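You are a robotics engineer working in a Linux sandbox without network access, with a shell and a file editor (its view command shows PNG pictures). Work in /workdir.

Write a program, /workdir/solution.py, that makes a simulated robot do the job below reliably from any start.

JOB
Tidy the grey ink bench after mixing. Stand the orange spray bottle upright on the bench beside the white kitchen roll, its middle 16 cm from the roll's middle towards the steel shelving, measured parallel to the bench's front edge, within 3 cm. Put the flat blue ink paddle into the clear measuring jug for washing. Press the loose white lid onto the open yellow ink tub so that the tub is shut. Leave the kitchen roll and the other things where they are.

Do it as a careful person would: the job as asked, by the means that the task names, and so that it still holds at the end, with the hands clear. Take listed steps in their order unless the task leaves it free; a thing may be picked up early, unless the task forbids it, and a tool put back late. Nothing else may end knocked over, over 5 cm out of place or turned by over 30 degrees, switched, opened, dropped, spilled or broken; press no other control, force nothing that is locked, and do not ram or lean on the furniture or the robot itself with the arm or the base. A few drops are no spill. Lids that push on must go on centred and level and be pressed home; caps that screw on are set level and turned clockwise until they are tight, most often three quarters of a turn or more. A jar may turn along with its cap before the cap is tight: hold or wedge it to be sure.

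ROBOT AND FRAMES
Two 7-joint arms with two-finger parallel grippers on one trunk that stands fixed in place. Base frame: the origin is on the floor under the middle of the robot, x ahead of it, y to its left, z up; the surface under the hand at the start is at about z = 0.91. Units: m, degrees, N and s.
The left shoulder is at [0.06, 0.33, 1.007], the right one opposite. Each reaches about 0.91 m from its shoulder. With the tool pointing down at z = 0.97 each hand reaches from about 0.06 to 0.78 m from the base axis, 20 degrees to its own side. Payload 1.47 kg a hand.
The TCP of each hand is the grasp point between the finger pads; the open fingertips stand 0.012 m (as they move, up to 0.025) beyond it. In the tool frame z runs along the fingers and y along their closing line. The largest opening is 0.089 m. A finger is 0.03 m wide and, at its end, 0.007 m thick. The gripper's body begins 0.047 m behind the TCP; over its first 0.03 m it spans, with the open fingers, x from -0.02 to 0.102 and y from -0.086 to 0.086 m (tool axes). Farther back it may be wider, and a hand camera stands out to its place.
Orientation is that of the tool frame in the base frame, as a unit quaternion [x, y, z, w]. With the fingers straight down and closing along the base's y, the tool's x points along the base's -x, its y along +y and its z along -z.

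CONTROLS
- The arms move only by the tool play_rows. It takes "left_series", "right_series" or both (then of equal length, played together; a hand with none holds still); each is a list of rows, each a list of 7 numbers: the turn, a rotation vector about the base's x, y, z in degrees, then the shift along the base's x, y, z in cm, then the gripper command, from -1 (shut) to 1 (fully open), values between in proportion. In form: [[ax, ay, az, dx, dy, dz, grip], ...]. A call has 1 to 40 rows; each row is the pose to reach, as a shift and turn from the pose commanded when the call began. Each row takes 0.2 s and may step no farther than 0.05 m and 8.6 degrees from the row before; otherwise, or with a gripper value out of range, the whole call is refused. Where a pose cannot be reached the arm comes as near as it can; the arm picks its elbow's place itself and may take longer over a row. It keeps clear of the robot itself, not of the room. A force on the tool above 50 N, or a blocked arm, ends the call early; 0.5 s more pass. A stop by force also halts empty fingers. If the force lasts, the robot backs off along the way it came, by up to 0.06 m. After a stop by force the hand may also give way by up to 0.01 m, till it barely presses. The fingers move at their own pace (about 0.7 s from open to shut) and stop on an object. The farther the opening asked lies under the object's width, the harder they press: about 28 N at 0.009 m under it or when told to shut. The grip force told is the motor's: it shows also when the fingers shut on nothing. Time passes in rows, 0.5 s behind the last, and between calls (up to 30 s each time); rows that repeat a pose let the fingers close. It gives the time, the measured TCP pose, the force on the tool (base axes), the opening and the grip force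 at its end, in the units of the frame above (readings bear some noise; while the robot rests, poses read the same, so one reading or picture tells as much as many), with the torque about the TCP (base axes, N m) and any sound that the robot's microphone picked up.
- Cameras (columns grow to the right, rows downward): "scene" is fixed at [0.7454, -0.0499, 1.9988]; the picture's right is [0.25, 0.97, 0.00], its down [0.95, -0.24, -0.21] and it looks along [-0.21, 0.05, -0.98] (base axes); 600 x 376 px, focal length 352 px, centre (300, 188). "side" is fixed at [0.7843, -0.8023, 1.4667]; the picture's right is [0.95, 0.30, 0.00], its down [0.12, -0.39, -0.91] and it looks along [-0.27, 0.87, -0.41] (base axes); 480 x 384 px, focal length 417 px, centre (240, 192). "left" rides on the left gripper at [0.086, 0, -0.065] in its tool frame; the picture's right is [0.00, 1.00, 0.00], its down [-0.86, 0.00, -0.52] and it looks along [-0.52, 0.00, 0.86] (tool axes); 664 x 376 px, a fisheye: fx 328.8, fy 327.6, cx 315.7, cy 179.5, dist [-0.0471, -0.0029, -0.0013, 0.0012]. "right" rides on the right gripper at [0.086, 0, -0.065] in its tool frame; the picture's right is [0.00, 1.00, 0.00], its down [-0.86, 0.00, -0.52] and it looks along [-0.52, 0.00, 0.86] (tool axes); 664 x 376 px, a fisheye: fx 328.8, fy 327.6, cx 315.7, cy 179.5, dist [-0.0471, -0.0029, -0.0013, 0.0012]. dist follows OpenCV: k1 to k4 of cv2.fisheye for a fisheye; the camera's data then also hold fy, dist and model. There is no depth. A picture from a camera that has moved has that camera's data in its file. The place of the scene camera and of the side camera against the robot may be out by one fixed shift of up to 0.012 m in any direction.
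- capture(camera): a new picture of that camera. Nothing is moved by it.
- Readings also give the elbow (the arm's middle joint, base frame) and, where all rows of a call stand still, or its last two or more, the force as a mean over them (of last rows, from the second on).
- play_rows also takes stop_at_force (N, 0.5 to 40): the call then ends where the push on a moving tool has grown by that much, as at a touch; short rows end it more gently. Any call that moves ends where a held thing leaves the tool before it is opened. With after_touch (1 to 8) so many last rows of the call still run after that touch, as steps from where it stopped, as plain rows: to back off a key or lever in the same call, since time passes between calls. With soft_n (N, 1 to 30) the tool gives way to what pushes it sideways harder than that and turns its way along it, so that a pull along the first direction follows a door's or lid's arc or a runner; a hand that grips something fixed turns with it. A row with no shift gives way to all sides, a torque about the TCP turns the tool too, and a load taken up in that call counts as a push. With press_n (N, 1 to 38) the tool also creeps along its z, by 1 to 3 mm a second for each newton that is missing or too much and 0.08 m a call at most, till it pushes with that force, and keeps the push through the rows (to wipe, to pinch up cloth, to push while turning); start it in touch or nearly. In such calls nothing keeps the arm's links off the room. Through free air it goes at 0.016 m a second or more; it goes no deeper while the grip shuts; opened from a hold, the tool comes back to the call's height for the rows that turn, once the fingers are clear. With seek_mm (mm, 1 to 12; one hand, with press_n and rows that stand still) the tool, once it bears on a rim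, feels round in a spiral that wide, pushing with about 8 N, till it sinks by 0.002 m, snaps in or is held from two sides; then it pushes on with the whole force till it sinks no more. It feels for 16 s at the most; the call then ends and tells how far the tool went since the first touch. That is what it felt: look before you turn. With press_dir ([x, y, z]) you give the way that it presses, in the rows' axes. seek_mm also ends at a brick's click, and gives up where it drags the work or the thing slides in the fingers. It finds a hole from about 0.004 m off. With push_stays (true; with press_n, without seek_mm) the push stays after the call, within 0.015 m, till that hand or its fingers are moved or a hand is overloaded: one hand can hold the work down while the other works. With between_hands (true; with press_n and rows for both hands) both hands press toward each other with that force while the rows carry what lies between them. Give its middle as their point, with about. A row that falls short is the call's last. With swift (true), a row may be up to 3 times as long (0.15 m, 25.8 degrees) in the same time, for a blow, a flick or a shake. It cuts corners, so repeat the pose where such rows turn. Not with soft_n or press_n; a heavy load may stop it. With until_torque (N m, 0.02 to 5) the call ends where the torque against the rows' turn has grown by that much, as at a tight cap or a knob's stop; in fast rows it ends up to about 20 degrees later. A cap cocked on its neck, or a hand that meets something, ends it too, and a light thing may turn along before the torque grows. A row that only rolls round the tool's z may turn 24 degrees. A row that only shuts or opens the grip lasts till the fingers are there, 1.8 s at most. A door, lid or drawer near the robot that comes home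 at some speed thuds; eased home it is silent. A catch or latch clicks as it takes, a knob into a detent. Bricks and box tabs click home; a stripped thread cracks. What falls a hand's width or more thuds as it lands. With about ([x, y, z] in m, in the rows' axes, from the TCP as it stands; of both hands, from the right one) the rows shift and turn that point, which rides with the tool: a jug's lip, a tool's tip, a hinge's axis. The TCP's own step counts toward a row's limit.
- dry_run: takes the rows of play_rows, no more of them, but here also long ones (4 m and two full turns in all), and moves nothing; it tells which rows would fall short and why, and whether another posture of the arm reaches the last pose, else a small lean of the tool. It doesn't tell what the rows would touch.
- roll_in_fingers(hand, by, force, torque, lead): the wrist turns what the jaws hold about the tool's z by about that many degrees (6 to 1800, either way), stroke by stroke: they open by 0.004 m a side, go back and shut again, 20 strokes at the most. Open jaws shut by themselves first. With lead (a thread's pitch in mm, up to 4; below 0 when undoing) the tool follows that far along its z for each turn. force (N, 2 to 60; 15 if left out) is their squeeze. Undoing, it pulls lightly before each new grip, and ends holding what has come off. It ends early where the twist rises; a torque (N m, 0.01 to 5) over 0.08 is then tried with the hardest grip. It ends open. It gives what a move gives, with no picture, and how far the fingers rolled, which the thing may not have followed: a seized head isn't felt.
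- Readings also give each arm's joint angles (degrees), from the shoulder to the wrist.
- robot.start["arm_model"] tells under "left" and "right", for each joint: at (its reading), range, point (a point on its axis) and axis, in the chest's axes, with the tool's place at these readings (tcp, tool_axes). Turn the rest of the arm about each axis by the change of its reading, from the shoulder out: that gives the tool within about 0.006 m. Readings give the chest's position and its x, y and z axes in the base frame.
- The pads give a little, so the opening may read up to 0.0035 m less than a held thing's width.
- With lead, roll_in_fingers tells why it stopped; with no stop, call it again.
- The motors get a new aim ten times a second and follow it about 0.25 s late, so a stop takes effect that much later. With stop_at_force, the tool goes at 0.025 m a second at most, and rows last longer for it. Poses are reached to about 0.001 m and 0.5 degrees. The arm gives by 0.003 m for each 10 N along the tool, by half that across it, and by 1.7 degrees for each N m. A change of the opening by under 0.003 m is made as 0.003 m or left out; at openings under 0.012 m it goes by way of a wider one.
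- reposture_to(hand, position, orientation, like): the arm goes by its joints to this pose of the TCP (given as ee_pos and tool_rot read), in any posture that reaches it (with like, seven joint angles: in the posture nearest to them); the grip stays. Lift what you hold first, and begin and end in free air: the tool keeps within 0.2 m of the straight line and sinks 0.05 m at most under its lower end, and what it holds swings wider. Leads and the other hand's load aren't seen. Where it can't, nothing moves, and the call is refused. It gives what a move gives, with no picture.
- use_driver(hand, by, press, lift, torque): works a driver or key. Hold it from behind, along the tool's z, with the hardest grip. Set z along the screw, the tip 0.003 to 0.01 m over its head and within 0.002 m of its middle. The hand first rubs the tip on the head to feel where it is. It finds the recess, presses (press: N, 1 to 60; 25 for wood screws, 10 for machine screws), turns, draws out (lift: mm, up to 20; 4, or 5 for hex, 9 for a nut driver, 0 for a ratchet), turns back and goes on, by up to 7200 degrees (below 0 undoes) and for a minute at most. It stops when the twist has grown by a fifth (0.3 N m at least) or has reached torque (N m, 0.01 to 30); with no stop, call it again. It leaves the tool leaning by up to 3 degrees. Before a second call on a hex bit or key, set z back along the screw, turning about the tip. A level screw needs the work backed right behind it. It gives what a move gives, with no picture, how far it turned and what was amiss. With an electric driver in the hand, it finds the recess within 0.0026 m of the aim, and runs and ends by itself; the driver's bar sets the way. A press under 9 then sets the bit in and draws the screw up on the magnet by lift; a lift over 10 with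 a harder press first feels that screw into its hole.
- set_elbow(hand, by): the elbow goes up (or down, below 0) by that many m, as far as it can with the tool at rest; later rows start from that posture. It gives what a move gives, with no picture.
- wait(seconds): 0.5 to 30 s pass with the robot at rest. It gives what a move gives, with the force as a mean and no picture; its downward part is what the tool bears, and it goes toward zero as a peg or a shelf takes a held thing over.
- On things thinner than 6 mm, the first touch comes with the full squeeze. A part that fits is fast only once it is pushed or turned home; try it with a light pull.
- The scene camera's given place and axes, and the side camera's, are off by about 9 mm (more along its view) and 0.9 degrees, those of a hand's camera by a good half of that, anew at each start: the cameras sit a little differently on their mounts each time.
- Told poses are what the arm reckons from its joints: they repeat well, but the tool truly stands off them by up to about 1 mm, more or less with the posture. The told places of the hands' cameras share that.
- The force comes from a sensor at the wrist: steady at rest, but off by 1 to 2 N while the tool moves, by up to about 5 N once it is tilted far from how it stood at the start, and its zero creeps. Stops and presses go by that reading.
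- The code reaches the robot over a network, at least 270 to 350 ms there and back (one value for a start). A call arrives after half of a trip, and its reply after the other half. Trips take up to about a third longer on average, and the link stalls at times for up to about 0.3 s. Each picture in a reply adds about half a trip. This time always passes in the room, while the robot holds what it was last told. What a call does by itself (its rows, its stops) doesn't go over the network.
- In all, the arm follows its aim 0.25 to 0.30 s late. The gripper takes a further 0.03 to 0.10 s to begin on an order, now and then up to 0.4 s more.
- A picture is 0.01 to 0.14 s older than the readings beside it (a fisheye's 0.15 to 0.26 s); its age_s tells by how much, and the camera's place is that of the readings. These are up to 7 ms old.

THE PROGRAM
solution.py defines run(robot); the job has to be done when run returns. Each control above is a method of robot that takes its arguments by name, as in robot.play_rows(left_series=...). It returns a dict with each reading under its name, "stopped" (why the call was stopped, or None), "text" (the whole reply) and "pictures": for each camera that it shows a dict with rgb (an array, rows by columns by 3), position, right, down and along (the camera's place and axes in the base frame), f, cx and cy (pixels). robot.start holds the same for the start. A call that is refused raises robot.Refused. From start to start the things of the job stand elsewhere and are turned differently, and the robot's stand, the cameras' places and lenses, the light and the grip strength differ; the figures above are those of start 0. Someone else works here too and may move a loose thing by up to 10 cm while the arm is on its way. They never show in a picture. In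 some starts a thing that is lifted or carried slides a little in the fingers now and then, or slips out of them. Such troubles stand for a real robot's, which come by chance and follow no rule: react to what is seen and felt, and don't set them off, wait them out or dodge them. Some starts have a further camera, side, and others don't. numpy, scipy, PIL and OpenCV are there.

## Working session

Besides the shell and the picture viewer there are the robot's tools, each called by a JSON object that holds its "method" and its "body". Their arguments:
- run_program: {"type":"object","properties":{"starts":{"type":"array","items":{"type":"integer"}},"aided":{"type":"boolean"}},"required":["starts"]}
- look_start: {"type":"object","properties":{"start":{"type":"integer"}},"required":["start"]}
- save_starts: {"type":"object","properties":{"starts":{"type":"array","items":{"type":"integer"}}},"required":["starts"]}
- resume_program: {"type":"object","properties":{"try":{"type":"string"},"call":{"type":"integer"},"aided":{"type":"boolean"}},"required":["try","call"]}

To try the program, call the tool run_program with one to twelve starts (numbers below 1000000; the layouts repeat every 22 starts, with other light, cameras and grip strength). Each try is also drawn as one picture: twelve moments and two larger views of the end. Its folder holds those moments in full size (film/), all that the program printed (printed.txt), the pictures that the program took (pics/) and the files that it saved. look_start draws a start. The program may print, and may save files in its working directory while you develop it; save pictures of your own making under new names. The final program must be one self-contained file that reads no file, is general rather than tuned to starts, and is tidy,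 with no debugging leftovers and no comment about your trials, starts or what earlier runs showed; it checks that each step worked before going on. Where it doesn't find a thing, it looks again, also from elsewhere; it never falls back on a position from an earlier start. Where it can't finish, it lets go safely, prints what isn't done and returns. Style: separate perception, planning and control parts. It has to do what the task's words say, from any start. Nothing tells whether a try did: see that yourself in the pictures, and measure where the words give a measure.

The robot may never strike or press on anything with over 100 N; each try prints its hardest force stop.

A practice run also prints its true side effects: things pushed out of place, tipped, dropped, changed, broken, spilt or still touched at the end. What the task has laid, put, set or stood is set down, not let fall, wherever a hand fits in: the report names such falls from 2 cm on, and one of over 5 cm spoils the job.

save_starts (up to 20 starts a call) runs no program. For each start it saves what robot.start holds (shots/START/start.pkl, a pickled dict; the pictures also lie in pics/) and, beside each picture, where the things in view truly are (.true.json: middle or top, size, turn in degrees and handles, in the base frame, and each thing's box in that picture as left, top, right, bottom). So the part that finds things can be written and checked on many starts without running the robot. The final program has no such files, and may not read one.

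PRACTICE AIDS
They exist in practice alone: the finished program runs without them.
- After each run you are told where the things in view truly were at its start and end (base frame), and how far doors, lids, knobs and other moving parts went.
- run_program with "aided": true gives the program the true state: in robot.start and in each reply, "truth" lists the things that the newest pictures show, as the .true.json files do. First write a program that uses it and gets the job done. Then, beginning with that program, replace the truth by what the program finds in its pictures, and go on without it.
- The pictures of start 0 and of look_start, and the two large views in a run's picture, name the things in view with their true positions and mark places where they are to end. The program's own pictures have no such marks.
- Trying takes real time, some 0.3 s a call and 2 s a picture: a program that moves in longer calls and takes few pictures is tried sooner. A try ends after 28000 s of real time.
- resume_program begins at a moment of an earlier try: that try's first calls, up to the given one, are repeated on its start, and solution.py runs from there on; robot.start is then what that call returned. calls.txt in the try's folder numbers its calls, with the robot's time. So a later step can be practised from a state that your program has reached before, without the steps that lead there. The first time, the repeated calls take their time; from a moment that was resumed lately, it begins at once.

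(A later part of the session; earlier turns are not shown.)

```bash
cd /workdir && cat src/p1a_views.py src/p1c_eyes.py
```

```text
# =============================================================================
# Perception: cameras, their calibration, and finding the bench and the things
# =============================================================================

SEARCH_AREA = ((0.18, 1.06), (-0.72, 0.80))


def grid(area, cell, z):
    xs, ys = (np.arange(low, high, cell) for low, high in area)
    return np.stack(np.broadcast_arrays(xs[:, None], ys[None, :], z), -1)


def around(place, reach):
    return tuple((place[i] - reach, place[i] + reach) for i in range(2))


def sample(image, pixels):
    """Image values at pixel positions of any array shape; zero outside the image."""
    flat = pixels.reshape(-1, 2).astype(np.float32)
    sheet = np.resize(flat, (len(flat) // 512 + 1, 512, 2))
    values = cv2.remap(image, sheet, None, cv2.INTER_LINEAR)
    return values.reshape((-1,) + image.shape[2:])[:len(flat)].reshape(
        pixels.shape[:-1] + image.shape[2:])


def sample_finely(image, pixels):
    """Like sample, for few pixels of a plain image, and smooth enough to fit with."""
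    return map_coordinates(image, pixels.T[::-1], output=float, order=1, mode="nearest")


def vertex(before, peak, after):
    """Where a parabola through three equally spaced values peaks, in steps."""
    return 0.5 * (before - after) / min(before - 2 * peak + after, -1e-9)


class View:
    """One picture, with its camera's model and a mask of where the robot is in the way."""

    def __init__(self, camera, picture, robot_balls, mount=np.eye(4)):
        self.camera, self.rgb = camera, np.ascontiguousarray(picture["rgb"][..., :3])
        self.told = pose(picture["position"], axes_from(picture["along"], picture["right"]))
        self.pose = self.told @ mount
        self.focal = np.array([picture["f"], picture.get("fy", picture["f"])])
        self.centre = np.array([picture["cx"], picture["cy"]])
        self.fisheye = picture["dist"] if picture.get("model") == "fisheye" else None
        self.clear = self.mask(*robot_balls)
        self.outlines = {}

    def project(self, points):
        local = seen_from(self.pose, points)
        if self.fisheye is None:
            return local[..., :2] / np.maximum(local[..., 2:], 1e-3) * self.focal + self.centre
        off_axis = norm(local[..., :2]) + 1e-9
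        angle = np.minimum(np.arctan2(off_axis, local[..., 2]), 1.5)
        bent = angle * np.polyval([*self.fisheye[::-1], 1.0], angle * angle)
        return local[..., :2] * (bent / off_axis)[..., None] * self.focal + self.centre

    def pixel_size(self, points):
        return norm(points - place_of(self.pose)) / self.focal[0]

    def mask(self, centres, radii):
        clear = np.zeros(self.rgb.shape[:2], np.float32)
        clear[2:-2, 2:-2] = 1
        if self.fisheye is not None:
            pixels = np.moveaxis(np.indices(clear.shape)[::-1], 0, -1)
            clear[norm((pixels - self.centre) / self.focal) > 0.97] = 0
        for centre, radius in zip(centres, radii + (0.005 if self.camera in HANDS else 0.015)):
            line_of_sight = centre - place_of(self.pose)
            if line_of_sight @ self.pose[:3, 2] > radius:
                disc = pose(centre, axes_from(line_of_sight, self.pose[:3, 0]))
                corners = self.project(transform(disc, circle(16) * radius))
                cv2.fillPoly(clear, [np.int32(corners.clip(-5000, 5000))], 0)
        return clear

    def sees(self, points):
        return sample(self.clear, self.project(points)) > 0.99

    @cached_property
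    def colours(self):
        """The picture, smoothed a little and balanced so that the bench is grey."""
        image = cv2.GaussianBlur(self.rgb.astype(np.float32), (0, 0), 0.6) + 4
        pixels = image[::4, ::4][self.clear[::4, ::4] > 0]
        dull = pixels[(np.ptp(pixels, axis=1) < 0.3 * pixels.max(1)) & (pixels.max(1) < 245)]
        if len(dull) > 100:
            image /= np.median(dull / dull.mean(1, keepdims=True), axis=0)
        return image

    @cached_property
    def edges(self):
        """Edge strength (0 to 1) times the cosine and sine of twice the gradient's angle."""
        level = cv2.GaussianBlur(np.log(self.colours + 20), (0, 0), 0.7)
        dx, dy = (cv2.Sobel(level, cv2.CV_32F, i, 1 - i, scale=1 / 8) for i in (1, 0))
        tensor = np.dstack([(dx * dx - dy * dy).sum(2), (2 * dx * dy).sum(2)])
        strength = norm(tensor)
        noise = np.median(strength[self.clear > 0]) if self.clear.any() else 1.0
        return tensor * (self.clear / (strength + 3 * noise + 1e-9))[..., None]

    def outline(self, colour):
        """Signed distance in pixels to the border of the patches of a colour."""
        if colour not in self.outlines:
            patches = COLOURS[colour](*np.moveaxis(self.colours, -1, 0)).astype(np.uint8)
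            borders, _ = cv2.findContours(patches, cv2.RETR_EXTERNAL, cv2.CHAIN_APPROX_SIMPLE)
            cv2.drawContours(patches, borders, -1, 1, cv2.FILLED)
            outside, inside = (cv2.distanceTransform(image, cv2.DIST_L2, 5).clip(0, 200)
                               for image in (1 - patches, patches))
            self.outlines[colour] = np.where(patches, 0.5 - inside, outside - 0.5)
        return self.outlines[colour]


COLOURS = {
    "orange": lambda r, g, b: (r - b > 0.5 * r) & (g < 0.72 * r) & (g - b > 0.13 * r) & (r > 50),
    "yellow": lambda r, g, b: (r - b > 0.55 * r) & (g > 0.68 * r) & (r > 70),
    "blue": lambda r, g, b: (b - r > 0.26 * b) & (b - g > 0.15 * b) & (b > 35),
}


# ----- Calibration: the paint flecks on the bench must coincide in all views -----

def fleck_map(view, cell):
    """The bench's texture as seen from above, where it is usable, and its corners."""
    points = grid(SEARCH_AREA, cell, BENCH)
    pixels = view.project(points)
    texture = np.log(cv2.GaussianBlur(sample(view.colours, pixels), (0, 0), 0.7) + 10)
    texture -= cv2.GaussianBlur(texture, (0, 0), 0.01 / cell)
    offsets = points - place_of(view.pose)
    sharp = view.pixel_size(points) * norm(offsets) / -offsets[..., 2] < 0.006
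    usable = np.uint8(sharp & (sample(view.clear, pixels) > 0.99))
    usable = cv2.erode(usable, np.ones((int(0.04 / cell),) * 2), borderValue=0)
    corners = cv2.goodFeaturesToTrack(norm(texture), 140, 0.02, 0.021 / cell, mask=usable,
                                      blockSize=int(0.011 / cell))
    return texture, usable, [] if corners is None else corners[:, 0, ::-1].astype(int)


def match_flecks(views, cell, reach):
    """Pairs of view numbers, and the two places on the bench where they see one fleck."""
    maps = [fleck_map(view, cell) for view in views]
    half, pairs, spots = int(0.017 / cell), [], []
    for a, b in itertools.combinations(range(len(views)), 2):
        (texture, _, corners), (other, usable, _) = maps[a], maps[b]
        for i, j in corners:
            wide = half + reach
            if not usable[i, j] or min(i, j, *np.subtract(usable.shape, (i + 1, j + 1))) < wide:
                continue
            fit = cv2.matchTemplate(other[i - wide:i + wide + 1, j - wide:j + wide + 1],
                                    texture[i - half:i + half + 1, j - half:j + half + 1],
                                    cv2.TM_CCOEFF_NORMED)
            m, n = np.unravel_index(fit.argmax(), fit.shape)
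            if fit[m, n] > 0.8 and 0 < min(m, n) and max(m, n) < 2 * reach:
                pairs.append((a, b))
                spots.append([(i, j), (i + m - reach + vertex(*fit[m - 1:m + 2, n]),
                                       j + n - reach + vertex(*fit[m, n - 1:n + 2]))])
    spots = np.reshape(spots, (-1, 2, 2)) * cell + np.array(SEARCH_AREA)[:, 0]
    return np.reshape(pairs, (-1, 2)).astype(int), np.insert(spots, 2, BENCH, axis=2)


def calibrate(views):
    """How each camera really sits on its mount. The views are corrected in place."""
    cameras = sorted({view.camera for view in views})
    which = [cameras.index(view.camera) for view in views]
    told = np.array([view.told for view in views])
    spread = np.array([[0.004] * 3 + [0.007] * 3 if camera in HANDS
                       else [0.012] * 3 + [0.014] * 3 for camera in cameras])

    def mounts(values):
        values = values.reshape(-1, 6) * spread
        return pose(values[:, :3], rotation(values[:, 3:]))

    def mismatch(values, pairs, rays, noise):
        poses = (told @ mounts(values)[which])[pairs]
        rays = np.einsum("nkij,nkj->nki", axes_of(poses), rays)
        hits = place_of(poses) + rays * (BENCH - poses[..., 2, 3:]) / rays[..., 2:]
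        return np.r_[((hits[:, 0] - hits[:, 1])[:, :2] / noise[:, None]).ravel(), values]

    values = np.zeros(spread.size)
    for cell, reach, scales in ((0.003, 14, (10, 3, 1.5)), (0.0015, 4, (1.5, 0.7))):
        pairs, spots = match_flecks(views, cell, reach)
        poses = np.array([view.pose for view in views])[pairs]
        offsets = spots - place_of(poses)
        rays = np.einsum("nkji,nkj->nki", axes_of(poses), offsets)
        noise = 0.0004 + 0.0009 * norm(norm(offsets) ** 2 / offsets[..., 2])
        for scale in scales:
            values = least_squares(mismatch, values, loss="cauchy", f_scale=scale, max_nfev=15,
                                   args=(pairs, rays, noise)).x
        for view, mount in zip(views, mounts(values)[which]):
            view.pose = view.told @ mount
    return dict(zip(cameras, mounts(values)))


# ----- Keeping the scene up to date -----

SURE = {"bottle": 0.55, "paddle": 0.65, "brush": 0.5,
        "tub": 0.5, "roll": 0.5, "lid": 0.5, "jug": 0.18}


def displacement(name, before, after):
    """How far a thing has moved: the most for any corner, or for the middle if round."""
    if name in RINGS:
        return norm(place_of(after - before))
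    corners = SHAPES[name].corners
    return norm(transform(after, corners) - transform(before, corners)).max()


class Eyes:
    """Takes pictures and writes what they show into the scene."""

    def __init__(self, driver, scene):
        self.driver, self.scene = driver, scene
        self.cameras = tuple(driver.robot.start["pictures"])
        self.mounts = {}
        self.random = np.random.default_rng(0)

    def view(self, camera, picture):
        centres, radii = zip(*(self.driver.balls(hand) for hand in HANDS))
        return View(camera, picture, (np.vstack(centres), np.concatenate(radii)),
                    self.mounts.get(camera, np.eye(4)))

    def look(self, *cameras):
        return [self.view(camera, self.driver.picture(camera))
                for camera in cameras or self.cameras]

    def learn_room(self, views):
        self.mounts = calibrate(views)
        self.scene.front, self.scene.wall, self.scene.end = find_bench(views)

    def search(self, views, name, near=None):
        """Look for a thing all over the bench, or within reach of a place."""
        if name in RINGS:
            area = SEARCH_AREA if near is None else around(place_of(near), 0.13)
            return find_round(views, name, self.scene, area)
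        return find_coloured(views, name, self.scene, self.random)

    def find(self, views, names):
        """Search afresh for these things; those not found are struck from the scene."""
        for name in names:
            self.scene.things.pop(name, None)
        for name in names:
            found, certainty = self.search(views, name)
            if certainty > SURE[name]:
                self.scene.things[name] = found

    def check(self, views, name, known):
        if name in RINGS:
            return fit_rings(views, RINGS[name], known)
        return fit_outline(views, name, known, freedom=(0.01, 0.1), witnesses=1)

    def review(self, views, names):
        """Follow up these things; tells which have moved and which are not confirmed."""
        moved, unsure = [], []
        for name in names:
            known = self.scene.things[name]
            found, certainty = self.check(views, name, known)
            if certainty is not None and certainty < 1.2 * SURE[name]:
                elsewhere, better = self.search(views, name, known)
                if better > 1.4 * certainty:
                    found, certainty = elsewhere, better
            if (certainty or 0.0) < SURE[name]:
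                unsure.append(name)
            elif displacement(name, known, found) > 0.012:
                self.scene.things[name] = found
                moved.append(name)
        return moved, unsure

    def measure(self, views, name):
        """Refine where a resting thing is from close views; tells whether they show it."""
        known = self.scene.things[name]
        if name in RINGS:
            found, certainty = fit_rings(views, RINGS[name], known, reach=0.012)
        else:
            freedom = np.array([(0.004, 0.004, 0.001), (0.02, 0.01, 0.03)])
            found, certainty = fit_outline(views, name, known, freedom, witnesses=1)
        if (certainty or 0.0) > SURE[name]:
            self.scene.things[name] = found
        return (certainty or 0.0) > SURE[name]

    def grasp_seen(self, views, hand, name, grasp):
        """The tool's pose in the frame of what it holds, as the views show it."""
        tool = self.driver.pose(hand)
        shape, held = SHAPES[name], tool @ inverse(grasp)
        found, certainty = fit_outline(views, name, held, freedom=(0.01, 0.15), witnesses=1)
        if (certainty or 0.0) < 1.2 * SURE[name]:
            swung = tool @ pose(axes=about(Y, np.array([-40, -25, -12, 12, 25, 40]) * DEG))
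            guesses = [*(swung @ inverse(grasp)), *nudged(held, shape, X * [[-0.02], [0.02]], 0 * X)]
            fits = [fit_outline(views, name, guess) for guess in guesses]
            found, certainty = max(fits + [(found, certainty)], key=lambda fit: fit[1] or 0.0)
        return inverse(found) @ tool if (certainty or 0.0) > SURE[name] else grasp
```

```bash
cd /workdir && cat src/p1b_find.py
```

```text
# ----- Round things and the bench, found by edges that agree between the views -----

RINGS = {  # radius and height of each circular edge
    "tub": ((0.0605, 0.108),),
    "lid": ((0.0635, 0.009),),
    "roll": ((0.0555, 0.229), (0.0205, 0.229)),
    "jug": ((0.0595, 0.146), (0.051, 0.045), (0.0515, 0.01)),
}
JUG_HANDLE = mirrored((0.064, 0.01, 0.1345), (0.095, 0.01, 0.1345),   # ends of its edges
                      (0.094, 0.0105, 0.06), (0.094, 0.0105, 0.125),
                      (0.0965, 0.0, 0.125), (0.0965, 0.009, 0.125)).reshape(-1, 2, 3)


def as_complex(pairs):
    return pairs[..., 0] + 1j * pairs[..., 1]


def edge_map(views, points):
    """The views' edges laid onto a level grid of points, as complex numbers with
    twice the gradient's angle, and how many views see each point."""
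    total, seen = 0, 0
    for view in views:
        pixels = view.project(points)
        edges = as_complex(sample(view.edges, pixels))
        along_x, along_y = np.gradient(as_complex(pixels), axis=(0, 1))
        gradient = np.sqrt(edges).conj()
        laid = ((along_x * gradient).real + 1j * (along_y * gradient).real) ** 2
        total = total + laid * (np.abs(edges) / (np.abs(laid) + 1e-9))
        seen = seen + sample(view.clear, pixels)
    return total, seen


def edge_support(views, points, tangents):
    """Mean agreement (-1 to 1) of the views' edges with curves through points (..., n, 3)."""
    total, seen = 0, 0
    for view in views:
        pixels = view.project(points)
        heading = as_complex(view.project(points + 0.001 * tangents) - pixels) ** 2
        edges = as_complex(sample(view.edges, pixels))
        weight = np.minimum(0.001 / view.pixel_size(points), 1.5)
        total = total - (weight * (edges * heading.conj()).real / (np.abs(heading) + 1e-9)).mean(-1)
        seen = seen + (weight * sample(view.clear, pixels)).mean(-1)
    return total / (seen + 0.15)


def ring_map(views, rings, area, cell=0.003):
    """How well rings agree with the views, for each place on the bench in an area."""
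    score = 0
    for radius, height in rings:
        edges, seen = edge_map(views, grid(area, cell, BENCH + height))
        steps = np.arange(-int(radius / cell) - 2, int(radius / cell) + 3) * cell
        offsets = steps[:, None] + 1j * steps
        band = np.maximum(1 - np.abs(np.abs(offsets) - radius) / cell, 0)
        kernel = np.exp(2j * np.angle(offsets)) * band / band.sum()
        support, seen, across = (
            cv2.filter2D(np.float32(image), -1, weights, borderType=cv2.BORDER_CONSTANT)
            for image, weights in ((edges.real, kernel.real), (seen, np.abs(kernel)),
                                   (edges.imag, kernel.imag)))
        score = score + (support + across) / np.sqrt((seen + 0.5) * len(views))
    return score / len(rings)


def fit_rings(views, rings, guess, reach=0.006):
    """The pose near a guess at which rings agree best with the views, and how well."""
    spokes = circle(60)
    points = np.vstack([spokes * radius + height * Z for radius, height in rings])
    tangents = np.tile(np.cross(Z, spokes), (len(rings), 1))
    place = place_of(guess)
    for step in (reach / 4, reach / 12, 0.00015):
        tried = place + grid(around((0, 0), 4.5 * step), step, 0.0).reshape(-1, 3) + (X + Y) * step / 2
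        support = edge_support(views, tried[:, None] + points, tangents)
        place = tried[support.argmax()]
    return pose(place, axes_of(guess)), support.max()


def find_round(views, name, scene, area=SEARCH_AREA):
    """The pose of a round thing that stands on the bench, and how well it is seen."""
    places = grid(area, 0.003, BENCH)
    area = tuple((low - 0.075, high + 0.075) for low, high in area)
    score = ring_map(views, RINGS[name], area)[25:25 + places.shape[0], 25:25 + places.shape[1]]
    if name == "tub":
        score *= colour_votes(views, "yellow", places + INK_LEVEL * Z) > 0.3
    room = scene.distance(places + 0.005 * Z, skip=(name,))
    score *= (room > 0.03) & (scene.inset(places) > 0.02)
    best = places.reshape(-1, 3)[score.argmax()]
    found, support = fit_rings(views, RINGS[name], pose(best))
    return (turn_jug(views, found) if name == "jug" else found), support


def turn_jug(views, jug):
    """The jug's pose, turned so that its handle matches the views."""
    starts, ends = JUG_HANDLE.swapaxes(0, 1)
    points = np.linspace(starts, ends, 10).reshape(-1, 3)
    tangents = np.tile(unit(ends - starts), (10, 1))
    poses = pose(place_of(jug), about(Z, np.arange(0, 360, 1.5) * DEG))
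    support = edge_support(views, transform(poses, points),
                           tangents @ axes_of(poses).swapaxes(1, 2))
    return poses[support.argmax()]


def find_bench(views):
    """The bench's front edge and wall (x) and its end at the shelving (y)."""
    points = grid(SEARCH_AREA, 0.003, BENCH)
    edges, seen = edge_map(views, points)
    across = edges.real / (seen + 2)
    xs, ys = points[:, 0, 0], points[0, :, 1]
    along_y = across[:, np.abs(ys) < 0.45].mean(1)
    front, wall = (xs[np.argmax(along_y * side)] for side in (xs < 0.5, xs > 0.75))
    along_x = -across[(xs > front) & (xs < wall)].mean(0)
    return front, wall, ys[np.argmax(along_x * (ys < -0.4))]


# ----- Coloured things, found by their outlines -----

COLOUR_OF = {"bottle": "orange", "paddle": "blue", "brush": "blue"}


def colour_votes(views, colour, points):
    """The share of the views that show a colour where points lie."""
    votes, seen = 0, 0.5
    for view in views:
        pixels = view.project(points)
        clear = sample(view.clear, pixels)
        depth = -sample(view.outline(colour), pixels) * view.pixel_size(points)
        votes, seen = votes + clear * np.clip(0.5 + depth / 0.006, 0, 1), seen + clear
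    return votes / seen


def rim_points(view, shape, where):
    """Points of a shape, in its own frame, that form its coloured outline in a view."""
    to_camera = inverse(view.pose) @ where
    if transform(to_camera, shape.corners)[:, 2].min() < 0.01:
        return np.zeros((0, 3))

    def flat(points):
        local = transform(to_camera, points)
        return local[:, :2] / local[:, 2:]

    hulls, rims = [ConvexHull(flat(piece)) for piece in shape.pieces], []
    for piece, hull in zip(shape.pieces[:shape.coloured], hulls):
        loop = piece[np.r_[hull.vertices, hull.vertices[0]]]
        run = np.r_[0, norm(np.diff(loop, axis=0)).cumsum()]
        rim = np.array([np.interp(np.arange(0, run[-1], 0.004), run, part) for part in loop.T]).T
        for other in hulls:
            if other is not hull:
                rim = rim[(flat(rim) @ other.equations[:, :2].T + other.equations[:, 2]).max(1) > 0.002]
        rims.append(rim)
    rim = np.vstack(rims)
    return rim[view.sees(transform(where, rim))]


def fit_outline(views, name, guess, freedom=(0.03, 0.5), witnesses=2):
    """The pose near a guess whose outline matches the views best, and the share of
    that outline which the views confirm; it is None where fewer of them than the
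    witnesses wanted show the place. Freedom is how far the guess may be off in
    place and in angle, for all axes or for each of the thing's own."""
    shape, where = SHAPES[name], guess
    spread = np.concatenate([np.broadcast_to(part, 3) for part in freedom])

    def varied(values):
        return nudged(guess, shape, values[:3], values[3:])

    def misses(where, rims):
        return np.concatenate([
            sample_finely(view.outline(COLOUR_OF[name]), view.project(transform(where, rim)))
            * view.pixel_size(place_of(where)) for view, rim in zip(views, rims)])

    def residuals(values, rims, noise):
        return np.r_[misses(varied(values * spread), rims) / noise, values]

    values = np.zeros(6)
    for scale in (0.008, 0.003, 0.001):
        rims = [rim_points(view, shape, where) for view in views]
        sizes = np.repeat([view.pixel_size(place_of(where)) for view in views],
                          [len(rim) for rim in rims])
        if sum(len(rim) >= 30 for rim in rims) < witnesses:
            return guess, None
        values = least_squares(residuals, values, loss="arctan", f_scale=0.5, max_nfev=15,
                               args=(rims, 3 * np.hypot(scale, sizes))).x
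        where = varied(values * spread)
    confirmed = np.abs(misses(where, rims)) < 0.0012 + sizes
    return where, np.average(confirmed, weights=1 / sizes)


def nudged(poses, shape, shifts, turns):
    """Poses shifted along a thing's own axes and turned about its middle."""
    return poses @ pose(shape.middle + shifts, rotation(turns)) @ pose(-shape.middle)


def probes(shape, random):
    """Points inside a thing's coloured part, and points just beside it."""
    points = random.uniform(shape.corners.min(0) - 0.02, shape.corners.max(0) + 0.02, (6000, 3))
    depth = Shape(*shape.pieces[:shape.coloured]).distance(points)
    beside = (np.abs(depth - 0.014) < 0.006) & (np.abs(points[:, 2] - shape.middle[2]) < 0.008)
    return points[depth < 0][:40], points[beside][:40]


def rough_poses(views, name, cells, random):
    """A few distinct poses at which a thing fills cells of its colour, the best first."""
    shape, colour = SHAPES[name], COLOUR_OF[name]
    inside, beside = probes(shape, random)

    def merit(poses):
        return (colour_votes(views, colour, transform(poses, inside)).mean(-1)
                - 0.7 * colour_votes(views, colour, transform(poses, beside)).mean(-1))

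    first, second = cells[random.integers(len(cells), size=(2, 40000))]
    keep = np.argsort(np.abs(norm(second - first) / shape.radius - 0.9) > 0.6, kind="stable")[:1500]
    length = unit((second - first)[keep] * (1, 1, name != "brush") + 1e-6 * X)
    width = np.cross(Z, length) + random.normal(size=length.shape) * np.abs(length[:, 2:])
    poses = pose((first + second)[keep] / 2, laid(axes_from(length, width))) @ pose(-shape.middle)
    poses = poses[np.argsort(-merit(poses))[:60]]
    for size in (0.014, 0.009, 0.005):
        shifts, turns = random.normal(0, size, (2, 16, len(poses), 3))
        tried = np.concatenate([poses[None], nudged(poses, shape, shifts, 12 * turns)])
        poses = tried[merit(tried).argmax(0), np.arange(len(poses))]
    chosen = []
    for where in poses[np.argsort(-merit(poses))]:
        if all(norm(place_of(where - other)) > 0.025 or where[:3, 0] @ other[:3, 0] < 0.9
               for other in chosen):
            chosen.append(where)
    return chosen[:5]


def find_coloured(views, name, scene, random):
    """The pose of a coloured thing anywhere over the bench, and how well it is seen."""
    cells = np.vstack([grid(SEARCH_AREA, 0.011, BENCH + height).reshape(-1, 3)
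                       for height in np.arange(0.006, 0.25, 0.02)])
    cells = cells[scene.inset(cells) > -0.02]
    cells = cells[colour_votes(views, COLOUR_OF[name], cells) > 0.55]
    if len(cells) < 3:
        return pose(), 0.0
    turns = {"bottle": X, "paddle": Z, "brush": Z}[name] * [[0], [np.pi]]
    fits = [fit_outline(views, name, nudged(where, SHAPES[name], 0, turn))
            for where in rough_poses(views, name, cells, random) for turn in turns]
    found, share = fit_outline(views, name, max(fits, key=lambda fit: fit[1] or 0.0)[0])
    return found, share or 0.0
```

```bash
cd /workdir && cat src/p2a_paths.py src/p2b_places.py
```

```text
# =============================================================================
# Planning: paths, grasps and places, rated on a model of the whole robot
# =============================================================================

BLOCKED = 1000.0
EASY_POSTURE = np.array([0, -46, 0, 115, 0, 69, 0]) * DEG


def reaching(position, tilt, yaw=0.0):
    """Tool pose with the fingers raised forward from straight down, camera on top."""
    return pose(position, about(Z, yaw) @ about(Y, -tilt) @ axes_from(-Z, X))


def ready_pose(hand):
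    return reaching((0.40, 0.33 * SIDE[hand], 1.31), 42 * DEG)


def aside_pose(hand):
    return reaching((0.30, 0.45 * SIDE[hand], 1.36), 50 * DEG, -20 * DEG * SIDE[hand])


def blend(start, end, share, long_way=False):
    """Orientations (n, k, 3, 3) between two: the tool's axis swings over by the
    shortest way while the tool twists about it, the short or the long way round."""
    normal = np.cross(start[..., 2], end[..., 2])
    angle = np.arctan2(norm(normal), (start[..., 2] * end[..., 2]).sum(-1))
    swing = unit(normal) * angle[..., None]
    rest = (rotation(swing) @ start).swapaxes(-1, -2) @ end
    twist = np.arctan2(rest[..., 1, 0], rest[..., 0, 0])
    twist = twist - 2 * np.pi * np.sign(twist) * long_way
    swung = rotation(swing[..., None, :] * share[..., None]) @ start[..., None, :, :]
    return swung @ about(Z, twist[..., None] * share)


def line(start, end, steps=4):
    """Straight paths (..., steps, 4, 4) that begin one step after the start."""
    share = np.arange(1, steps + 1) / steps
    first, last = place_of(start)[..., None, :], place_of(end)[..., None, :]
    return pose(first + (last - first) * share[:, None],
                blend(axes_of(start), axes_of(end), share))


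def curves(start, ends, random, steps=22):
    """One randomly arched path from the start to each of the ends."""
    count = len(ends)
    time = np.arange(1, steps + 1) / steps
    share = (time + (1 - np.cos(np.pi * time)) / 2)[:, None] / 2
    spread = random.uniform(0, 1, (count, 1))
    first, last = place_of(start), place_of(ends)
    knots = [np.broadcast_to(first, last.shape)]
    for along in (1 / 3, 2 / 3):
        knot = first + (last - first) * along * random.uniform(0.3, 1.4, (count, 1))
        knots.append(knot + spread * random.normal((0, 0, 0.13), 0.1, (count, 3)))
    weights = (1 - share) ** (3, 2, 1, 0) * share ** (0, 1, 2, 3) * (1, 3, 3, 1)
    places = weights @ np.stack(knots + [last], 1)
    begin, finish = random.uniform(0, 0.35, (2, count, 1)) * spread
    turned = np.clip((share.T - begin) / (1 - begin - finish), 0, 1)
    bow = spread * random.normal(0, 0.3, (count, 3))
    axes = blend(axes_of(start), axes_of(ends), turned, random.random(count) < 0.3)
    return pose(places, rotation(bow[:, None] * np.sin(np.pi * share)) @ axes)


class Leg(NamedTuple):
    """A stretch of motion, as alternative tool paths (n, k, 4, 4)."""
    paths: np.ndarray
    opening: float
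    skip: tuple = ()          # things that are no obstacle to it
    load: np.ndarray = None   # balls round what is carried, in the tool frame
    low: bool = False         # the fingers are meant to come down to the bench
    alone: bool = False       # the other arm will not stand where it is now


class Planner:
    """Finds motions for one arm at a time, given the scene and the robot's state."""

    def __init__(self, state, scene):
        self.state, self.scene, self.arms = state, scene, state.arms
        self.random = np.random.default_rng(0)

    def body(self, hand, joints, leg):
        """Centres (n, k, m, 3) and radii of the balls round the arm and its load."""
        centres, radii = self.arms[hand].balls(joints.reshape(-1, 7), leg.opening)
        centres = centres.reshape(joints.shape[:2] + (-1, 3))
        if leg.load is not None:
            centres = np.concatenate([centres, transform(leg.paths, leg.load[:, :3])], 2)
            radii = np.r_[radii, leg.load[:, 3]]
        return centres, radii

    def gaps(self, centres, radii, leg, other_arm):
        """The room (n, k) round a body at each step of its paths."""
        first_link = len(hand_balls(0))
        gaps = self.scene.distance(centres, leg.skip)
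        above = centres[..., 2] - BENCH
        above[..., first_link:first_link + 2] = 1.0
        if leg.low:
            fingers = above[..., :FINGER_BALLS]
            fingers[fingers > radii[:FINGER_BALLS] - 0.001] = 1.0
        gaps = np.minimum(np.minimum(gaps, above), norm(centres[..., :2]) - 0.06) - radii
        gaps = gaps.min(-1)
        if other_arm is not None:
            other, sizes = other_arm
            for i in range(FINGER_BALLS - 4, len(sizes)):
                apart = norm(centres - other[..., i, None, :]) - radii - sizes[i]
                gaps = np.minimum(gaps, apart.min(-1) - 0.005)
        return gaps

    def strain(self, hand, start, joints, misses):
        """Cost of joint paths: their length, and nearness to limits and singularities."""
        low, high = self.arms[hand].limits
        margin = np.minimum(joints - low, high - joints)
        margin[..., 3] = np.minimum(joints[..., 3] - 15 * DEG, 162 * DEG - joints[..., 3])
        margin = margin.min((1, 2))
        start = np.broadcast_to(start, joints[:, 0].shape)[:, None]
        steps = np.diff(joints, axis=1, prepend=start)
        straight_wrist = np.exp(-(joints[..., 5] / (12 * DEG)) ** 2).mean(1)
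        twisted = (joints[:, -1, [2, 4]] ** 2).sum(1)
        cost = (0.08 * norm(steps).sum(1) + 0.3 * (steps ** 2).sum(2).max(1) + 0.1 * twisted
                + straight_wrist + np.exp(-np.maximum(margin, 0) / (8 * DEG)))
        return cost + BLOCKED * ((misses.max(1) > 0.002) | (margin < 3 * DEG))

    def rate(self, hand, start, leg, least=0.0):
        """End postures and costs of a leg's paths; less room than least blocks one."""
        joints, misses = self.arms[hand].follow(start, leg.paths)
        cost = self.strain(hand, start, joints, misses)
        able = cost < BLOCKED
        if able.any():
            leg = leg._replace(paths=leg.paths[able])
            centres, radii = self.body(hand, joints[able], leg)
            other = None if leg.alone else self.state.balls(OTHER[hand])
            gaps = self.gaps(centres, radii, leg, other)
            tight = np.exp(-np.maximum(gaps, 0) / 0.012)
            cost[able] += 1.5 * (tight.max(1) + tight.mean(1)) + 8 * tight.max(1) ** 4
            cost[able] += BLOCKED * (gaps.min(1) < least)
            if leg.load is not None:
                load = centres[:, :, -len(leg.load):]
                outside = np.maximum(0.05 - self.scene.inset(load.mean(2)), 0)
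                height = load[..., 2].min(2) - BENCH
                cost[able] += 40 * outside.mean(1) + 4 * height.mean(1)
        return joints[:, -1], cost

    def plausible(self, hand, tools, opening, skip=()):
        """Which tool poses are roughly in reach and leave the gripper itself free."""
        balls = hand_balls(opening)
        wrists = place_of(backed(tools, 0.247))
        able = (norm(wrists - self.arms[hand].shoulder) < 0.73) & (wrists[:, 2] > BENCH + 0.04)
        leg = Leg(tools[able, None], opening, skip, low=True)
        able[able] = self.gaps(transform(leg.paths, balls[:, :3]), balls[:, 3], leg, None)[:, 0] > 0
        return able

    def postures(self, hand, tools):
        """The joints with which the arm would come to tool poses from its ready pose."""
        return self.arms[hand].follow(EASY_POSTURE, line(ready_pose(hand), tools, 7))[0][:, -1]

    def room_now(self, hand, leg):
        leg = leg._replace(paths=self.state.pose(hand)[None, None])
        centres, radii = self.body(hand, self.state.joints(hand)[None, None], leg)
        return self.gaps(centres, radii, leg, self.state.balls(OTHER[hand])).min()

    def route(self, hand, ends, skip=(), load=None, then=(), costs=0.0, tries=160):
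        """The best path through free air to one of the ends, and that end's index.
        The legs in then, which hold one path for each end, must be possible after it."""
        ends = ends.reshape(-1, 4, 4)
        leg = Leg(None, self.state.opening(hand), skip, load)
        least = min(self.room_now(hand, leg) - 0.002, 0.003)
        for count in (tries, 3 * tries):
            chosen = np.arange(count) % len(ends)
            paths = curves(self.state.pose(hand), ends[chosen], self.random)
            joints, cost = self.rate(hand, self.state.joints(hand),
                                     leg._replace(paths=paths), least=least)
            cost += np.broadcast_to(costs, len(ends))[chosen]
            for later in then:
                later = later._replace(paths=later.paths.reshape(len(ends), -1, 4, 4)[chosen])
                joints, more = self.rate(hand, joints, later)
                cost += more
            best = cost.argmin()
            if cost[best] < BLOCKED:
                return paths[best], chosen[best]
        raise Setback(f"there is no free way for the {hand} hand")

    def viewpoint(self, hand, target, distance, slant):
        """A path to where the hand's camera has a free look at a target, from about
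        that distance; slant is how far from straight above it may well look."""
        count = 120
        lean = self.random.normal(0, slant, (count, 3)) * (1, 1, 0)
        eyes = target + unit(Z + lean) * distance * self.random.uniform(0.9, 1.5, (count, 1))
        cameras = pose(eyes, axes_from(target - eyes, about(Z, self.random.uniform(-4, 1, count)) @ X))
        tools = cameras @ pose(axes=about(X, -0.12)) @ inverse(CAMERA_IN_TOOL)
        centres, radii = self.state.balls(OTHER[hand])
        sight = np.linspace(eyes, target, 12)[:-2]
        hidden = (norm(sight[..., None, :] - centres) - radii).min((0, 2)) < 0.03
        hidden |= self.scene.distance(sight[:-2]).min(0) < 0.0
        costs = 0.5 * norm(lean) / slant + 2 * norm(eyes - target) / distance + 5 * hidden
        return self.route(hand, tools, costs=costs, tries=3 * count)[0]


# ----- Picking and placing the bottle and the paddle -----

BACK_OFF, LIFT = 0.07, 0.07
APPROACH_OPENING = {"bottle": OPEN, "paddle": 0.052}
BOTTLE_FROM_ROLL = np.array([0.0, -0.16, 0.0])


class Options(NamedTuple):
    """Alternative poses, each with a cost and the height from which it is approached."""
    poses: np.ndarray
    costs: np.ndarray
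    rises: np.ndarray

    def take(self, index):
        return Options(*(part[index] for part in self))

    def best(self, count, extra=0.0):
        """The cheapest few that stay possible with these extra costs, which are added."""
        costs = self.costs + extra
        order = np.argsort(costs)[:count]
        return self._replace(costs=costs).take(order[costs[order] < BLOCKED])


def options(poses, costs=0.0, rise=LIFT):
    poses = np.reshape(poses, (-1, 4, 4))
    return Options(poses, np.zeros(len(poses)) + costs, np.full(len(poses), rise))


def grasp_axes(across, tilt, face, roll):
    """Tool axes that close across a thing and lean towards its x by a tilt."""
    along = face * np.cross(X, across) * np.cos(tilt) + X * np.sin(tilt)
    return axes_from(along, np.cross(roll * across, along))


def grasps_of(name):
    """Tool poses in a thing's frame at which the fingers can take it."""
    grasps, costs, ways = [], [], list(itertools.product((-1, 1), (-1, 1)))
    for tilt, (face, roll) in itertools.product(np.arange(-35, 56, 5) * DEG, ways):
        if name == "bottle":
            for across, height, shallow in itertools.product((Y, Z), (0.06, 0.076), (0.0, 0.008)):
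                outward = -face * np.cross(X, across) * (shallow + 0.012 * across[2])
                grasps.append(pose(height * X + outward, grasp_axes(across, tilt, face, roll)))
                costs.append(50 * shallow + 0.5 * tilt ** 2 + 0.5 * across[1])
        else:
            for x in (-0.098, -0.082, -0.02):
                tip = x * X - face * (0.015 * abs(np.sin(tilt)) - 0.0043) * Z
                grasps.append(backed(pose(tip, grasp_axes(Y, tilt, face, roll)),
                                     fingertip_reach(HANDLE_WIDTH)))
                costs.append(1.2 * tilt ** 2 - 3 * x)
    body = hand_balls(APPROACH_OPENING[name])[FINGER_BALLS:]
    grasps = options(grasps, costs)
    room = (SHAPES[name].distance(transform(grasps.poses, body[:, :3])) - body[:, 3]).min(1)
    return grasps.best(len(room), np.exp(-np.maximum(room, 0) / 0.004) + BLOCKED * (room < 0.002))


def room_for(name, poses, scene, skip=()):
    balls = LOAD_BALLS[name]
    return (scene.distance(transform(poses, balls[:, :3]), (name, *skip)) - balls[:, 3]).min(-1)


def crowding(room, scale):
    return 3 * np.exp(-np.maximum(room, 0) / scale) + BLOCKED * (room < 0.002)


def bottle_goal(scene):
    return place_of(scene.things["roll"]) + BOTTLE_FROM_ROLL


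def goals_of(name, scene):
    """The poses in which a thing counts as put away."""
    headings = about(Z, np.arange(0, 360, 15) * DEG)
    if name == "bottle":
        offsets = np.repeat(np.vstack([0 * X, 0.011 * circle(4)]), len(headings), 0)
        poses = pose(bottle_goal(scene) + offsets, np.tile(headings, (5, 1, 1)) @ about(Y, -90 * DEG))
        room = room_for(name, poses, scene)
        return options(poses, 100 * norm(offsets) + crowding(room, 0.006), rise=0.05).best(120)
    lean = about(Y, 63 * DEG) @ about(X, np.array([0, np.pi]))
    tips = pose(place_of(scene.things["jug"]), headings) @ pose((0.026, 0, JUG_FLOOR + 0.001))
    poses = (tips[:, None] @ pose(axes=lean) @ pose(-PADDLE_HALF * X)).reshape(-1, 4, 4)
    costs = crowding(room_for(name, poses, scene, skip=("jug",)), 0.01)
    if "tub" in scene.things:
        handle_ends = place_of(poses @ pose(-PADDLE_HALF * X))
        apart = norm((handle_ends - place_of(scene.things["tub"]))[:, :2])
        costs += 25 * np.maximum(0.24 - apart, 0)
    return options(poses, costs, rise=JUG_HEIGHT + 0.02).best(48)


def spots_for(name, scene, random, count=260):
    """Free places where a thing can be laid down in between."""
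    tried = 12 * count
    places = on_bench(random.uniform(scene.front, 0.72, tried), random.uniform(-0.3, 0.44, tried),
                      random.uniform(-np.pi, np.pi, tried))
    lying = pose(0.022 * Z, about(Y, 5 * DEG)) if name == "bottle" else pose(0.006 * Z)
    poses = (places @ lying @ pose(axes=about(X, np.pi * random.integers(2, size=tried)))
             @ pose(-SHAPES[name].middle))
    inset = scene.inset(transform(poses, LOAD_BALLS[name][:, :3])).min(1) - 0.03
    room = np.minimum(room_for(name, poses, scene), inset)
    detour = norm(place_of(places - scene.things[name]))
    spots = options(poses, crowding(room, 0.015) + 2 * detour)
    return spots.take(np.flatnonzero(room > 0.015)[:count])


class Transfers:
    """Chooses hand, grasp and destination for a thing. Where no grasp serves both for
    picking it up and for its goal, it goes by way of a spot where it is taken anew."""

    RELAY_COST = 7.0

    def __init__(self, planner):
        self.planner, self.scene = planner, planner.scene

    def legs(self, name, tools, rises):
        """The straight ways out of grasping poses: back along the fingers, and up."""
        skip = (name,)
        return [Leg(np.concatenate([tools[:, None], line(tools, ends, 3)], 1),
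                    APPROACH_OPENING[name], skip, low=True)
                for ends in (backed(tools, BACK_OFF), shifted(tools, rises[:, None] * Z))]

    def visits(self, hand, name, grasps, places):
        """Costs (grasps, places) of the hand holding the thing at each of the places."""
        tools = (places.poses[None] @ grasps.poses[:, None]).reshape(-1, 4, 4)
        rises = np.tile(places.rises, len(grasps.poses))
        costs = np.full(len(tools), BLOCKED)
        likely = np.flatnonzero(self.planner.plausible(hand, tools, APPROACH_OPENING[name], (name,)))
        if len(likely):
            joints = self.planner.postures(hand, tools[likely])
            costs[likely] = sum(self.planner.rate(hand, joints, leg._replace(alone=True))[1]
                                for leg in self.legs(name, tools[likely], rises[likely])) / 2
            costs[costs >= BLOCKED / 2] = BLOCKED
        return costs.reshape(len(grasps.poses), len(places.poses))

    def destinations(self, name):
        """Goals and spots in between, each with the cost of what is then still to do."""
        goals, grasps = goals_of(name, self.scene), grasps_of(name)
        spots = spots_for(name, self.scene, self.planner.random)
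        onward = np.full(len(spots.poses), BLOCKED)
        for hand in HANDS:
            arriving = (self.visits(hand, name, grasps, goals) + goals.costs).min(1, initial=BLOCKED)
            last = grasps.best(24, arriving)
            leaving = self.visits(hand, name, last, spots) + last.costs[:, None]
            onward = np.minimum(onward, leaving.min(0, initial=BLOCKED))
        spots = spots.best(60, onward + self.RELAY_COST)
        return Options(*(np.concatenate(parts) for parts in zip(goals, spots)))

    def picks(self, name, destinations):
        """For each hand the best grasps on the thing where it is now, the best hand first."""
        here, grasps, choices = options(self.scene.things[name]), grasps_of(name), []
        for hand in HANDS:
            first = grasps.best(40, self.visits(hand, name, grasps, here)[:, 0])
            onward = self.visits(hand, name, first, destinations) + destinations.costs
            first = first.best(5, onward.min(1, initial=BLOCKED))
            if len(first.poses):
                choices.append((hand, first))
        return sorted(choices, key=lambda choice: choice[1].costs[0])

    def way_to_pick(self, hand, name, grasps):
        """A path to just before one of the grasps, and that grasp."""
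        tools = self.scene.things[name] @ grasps.poses
        back, up = self.legs(name, tools, grasps.rises)
        path, index = self.planner.route(hand, back.paths[:, -1], costs=2 * grasps.costs,
                                         then=(back._replace(paths=back.paths[:, ::-1]), up))
        return path, grasps.poses[index]

    def way_to_place(self, hand, name, grasp, destinations):
        """A path with the thing to above one of the destinations, and that destination."""
        places = destinations.best(8, self.visits(hand, name, options(grasp), destinations)[0])
        if not len(places.poses):
            raise Setback(f"there is nowhere to put the {name} as it is held")
        back, up = self.legs(name, places.poses @ grasp, places.rises)
        balls = LOAD_BALLS[name]
        load = np.c_[seen_from(grasp, balls[:, :3]), balls[:, 3]]
        path, index = self.planner.route(hand, up.paths[:, -1], (name,), load, costs=2 * places.costs,
                                         then=(up._replace(paths=up.paths[:, ::-1]), back), tries=320)
        return path, places.poses[index]
```

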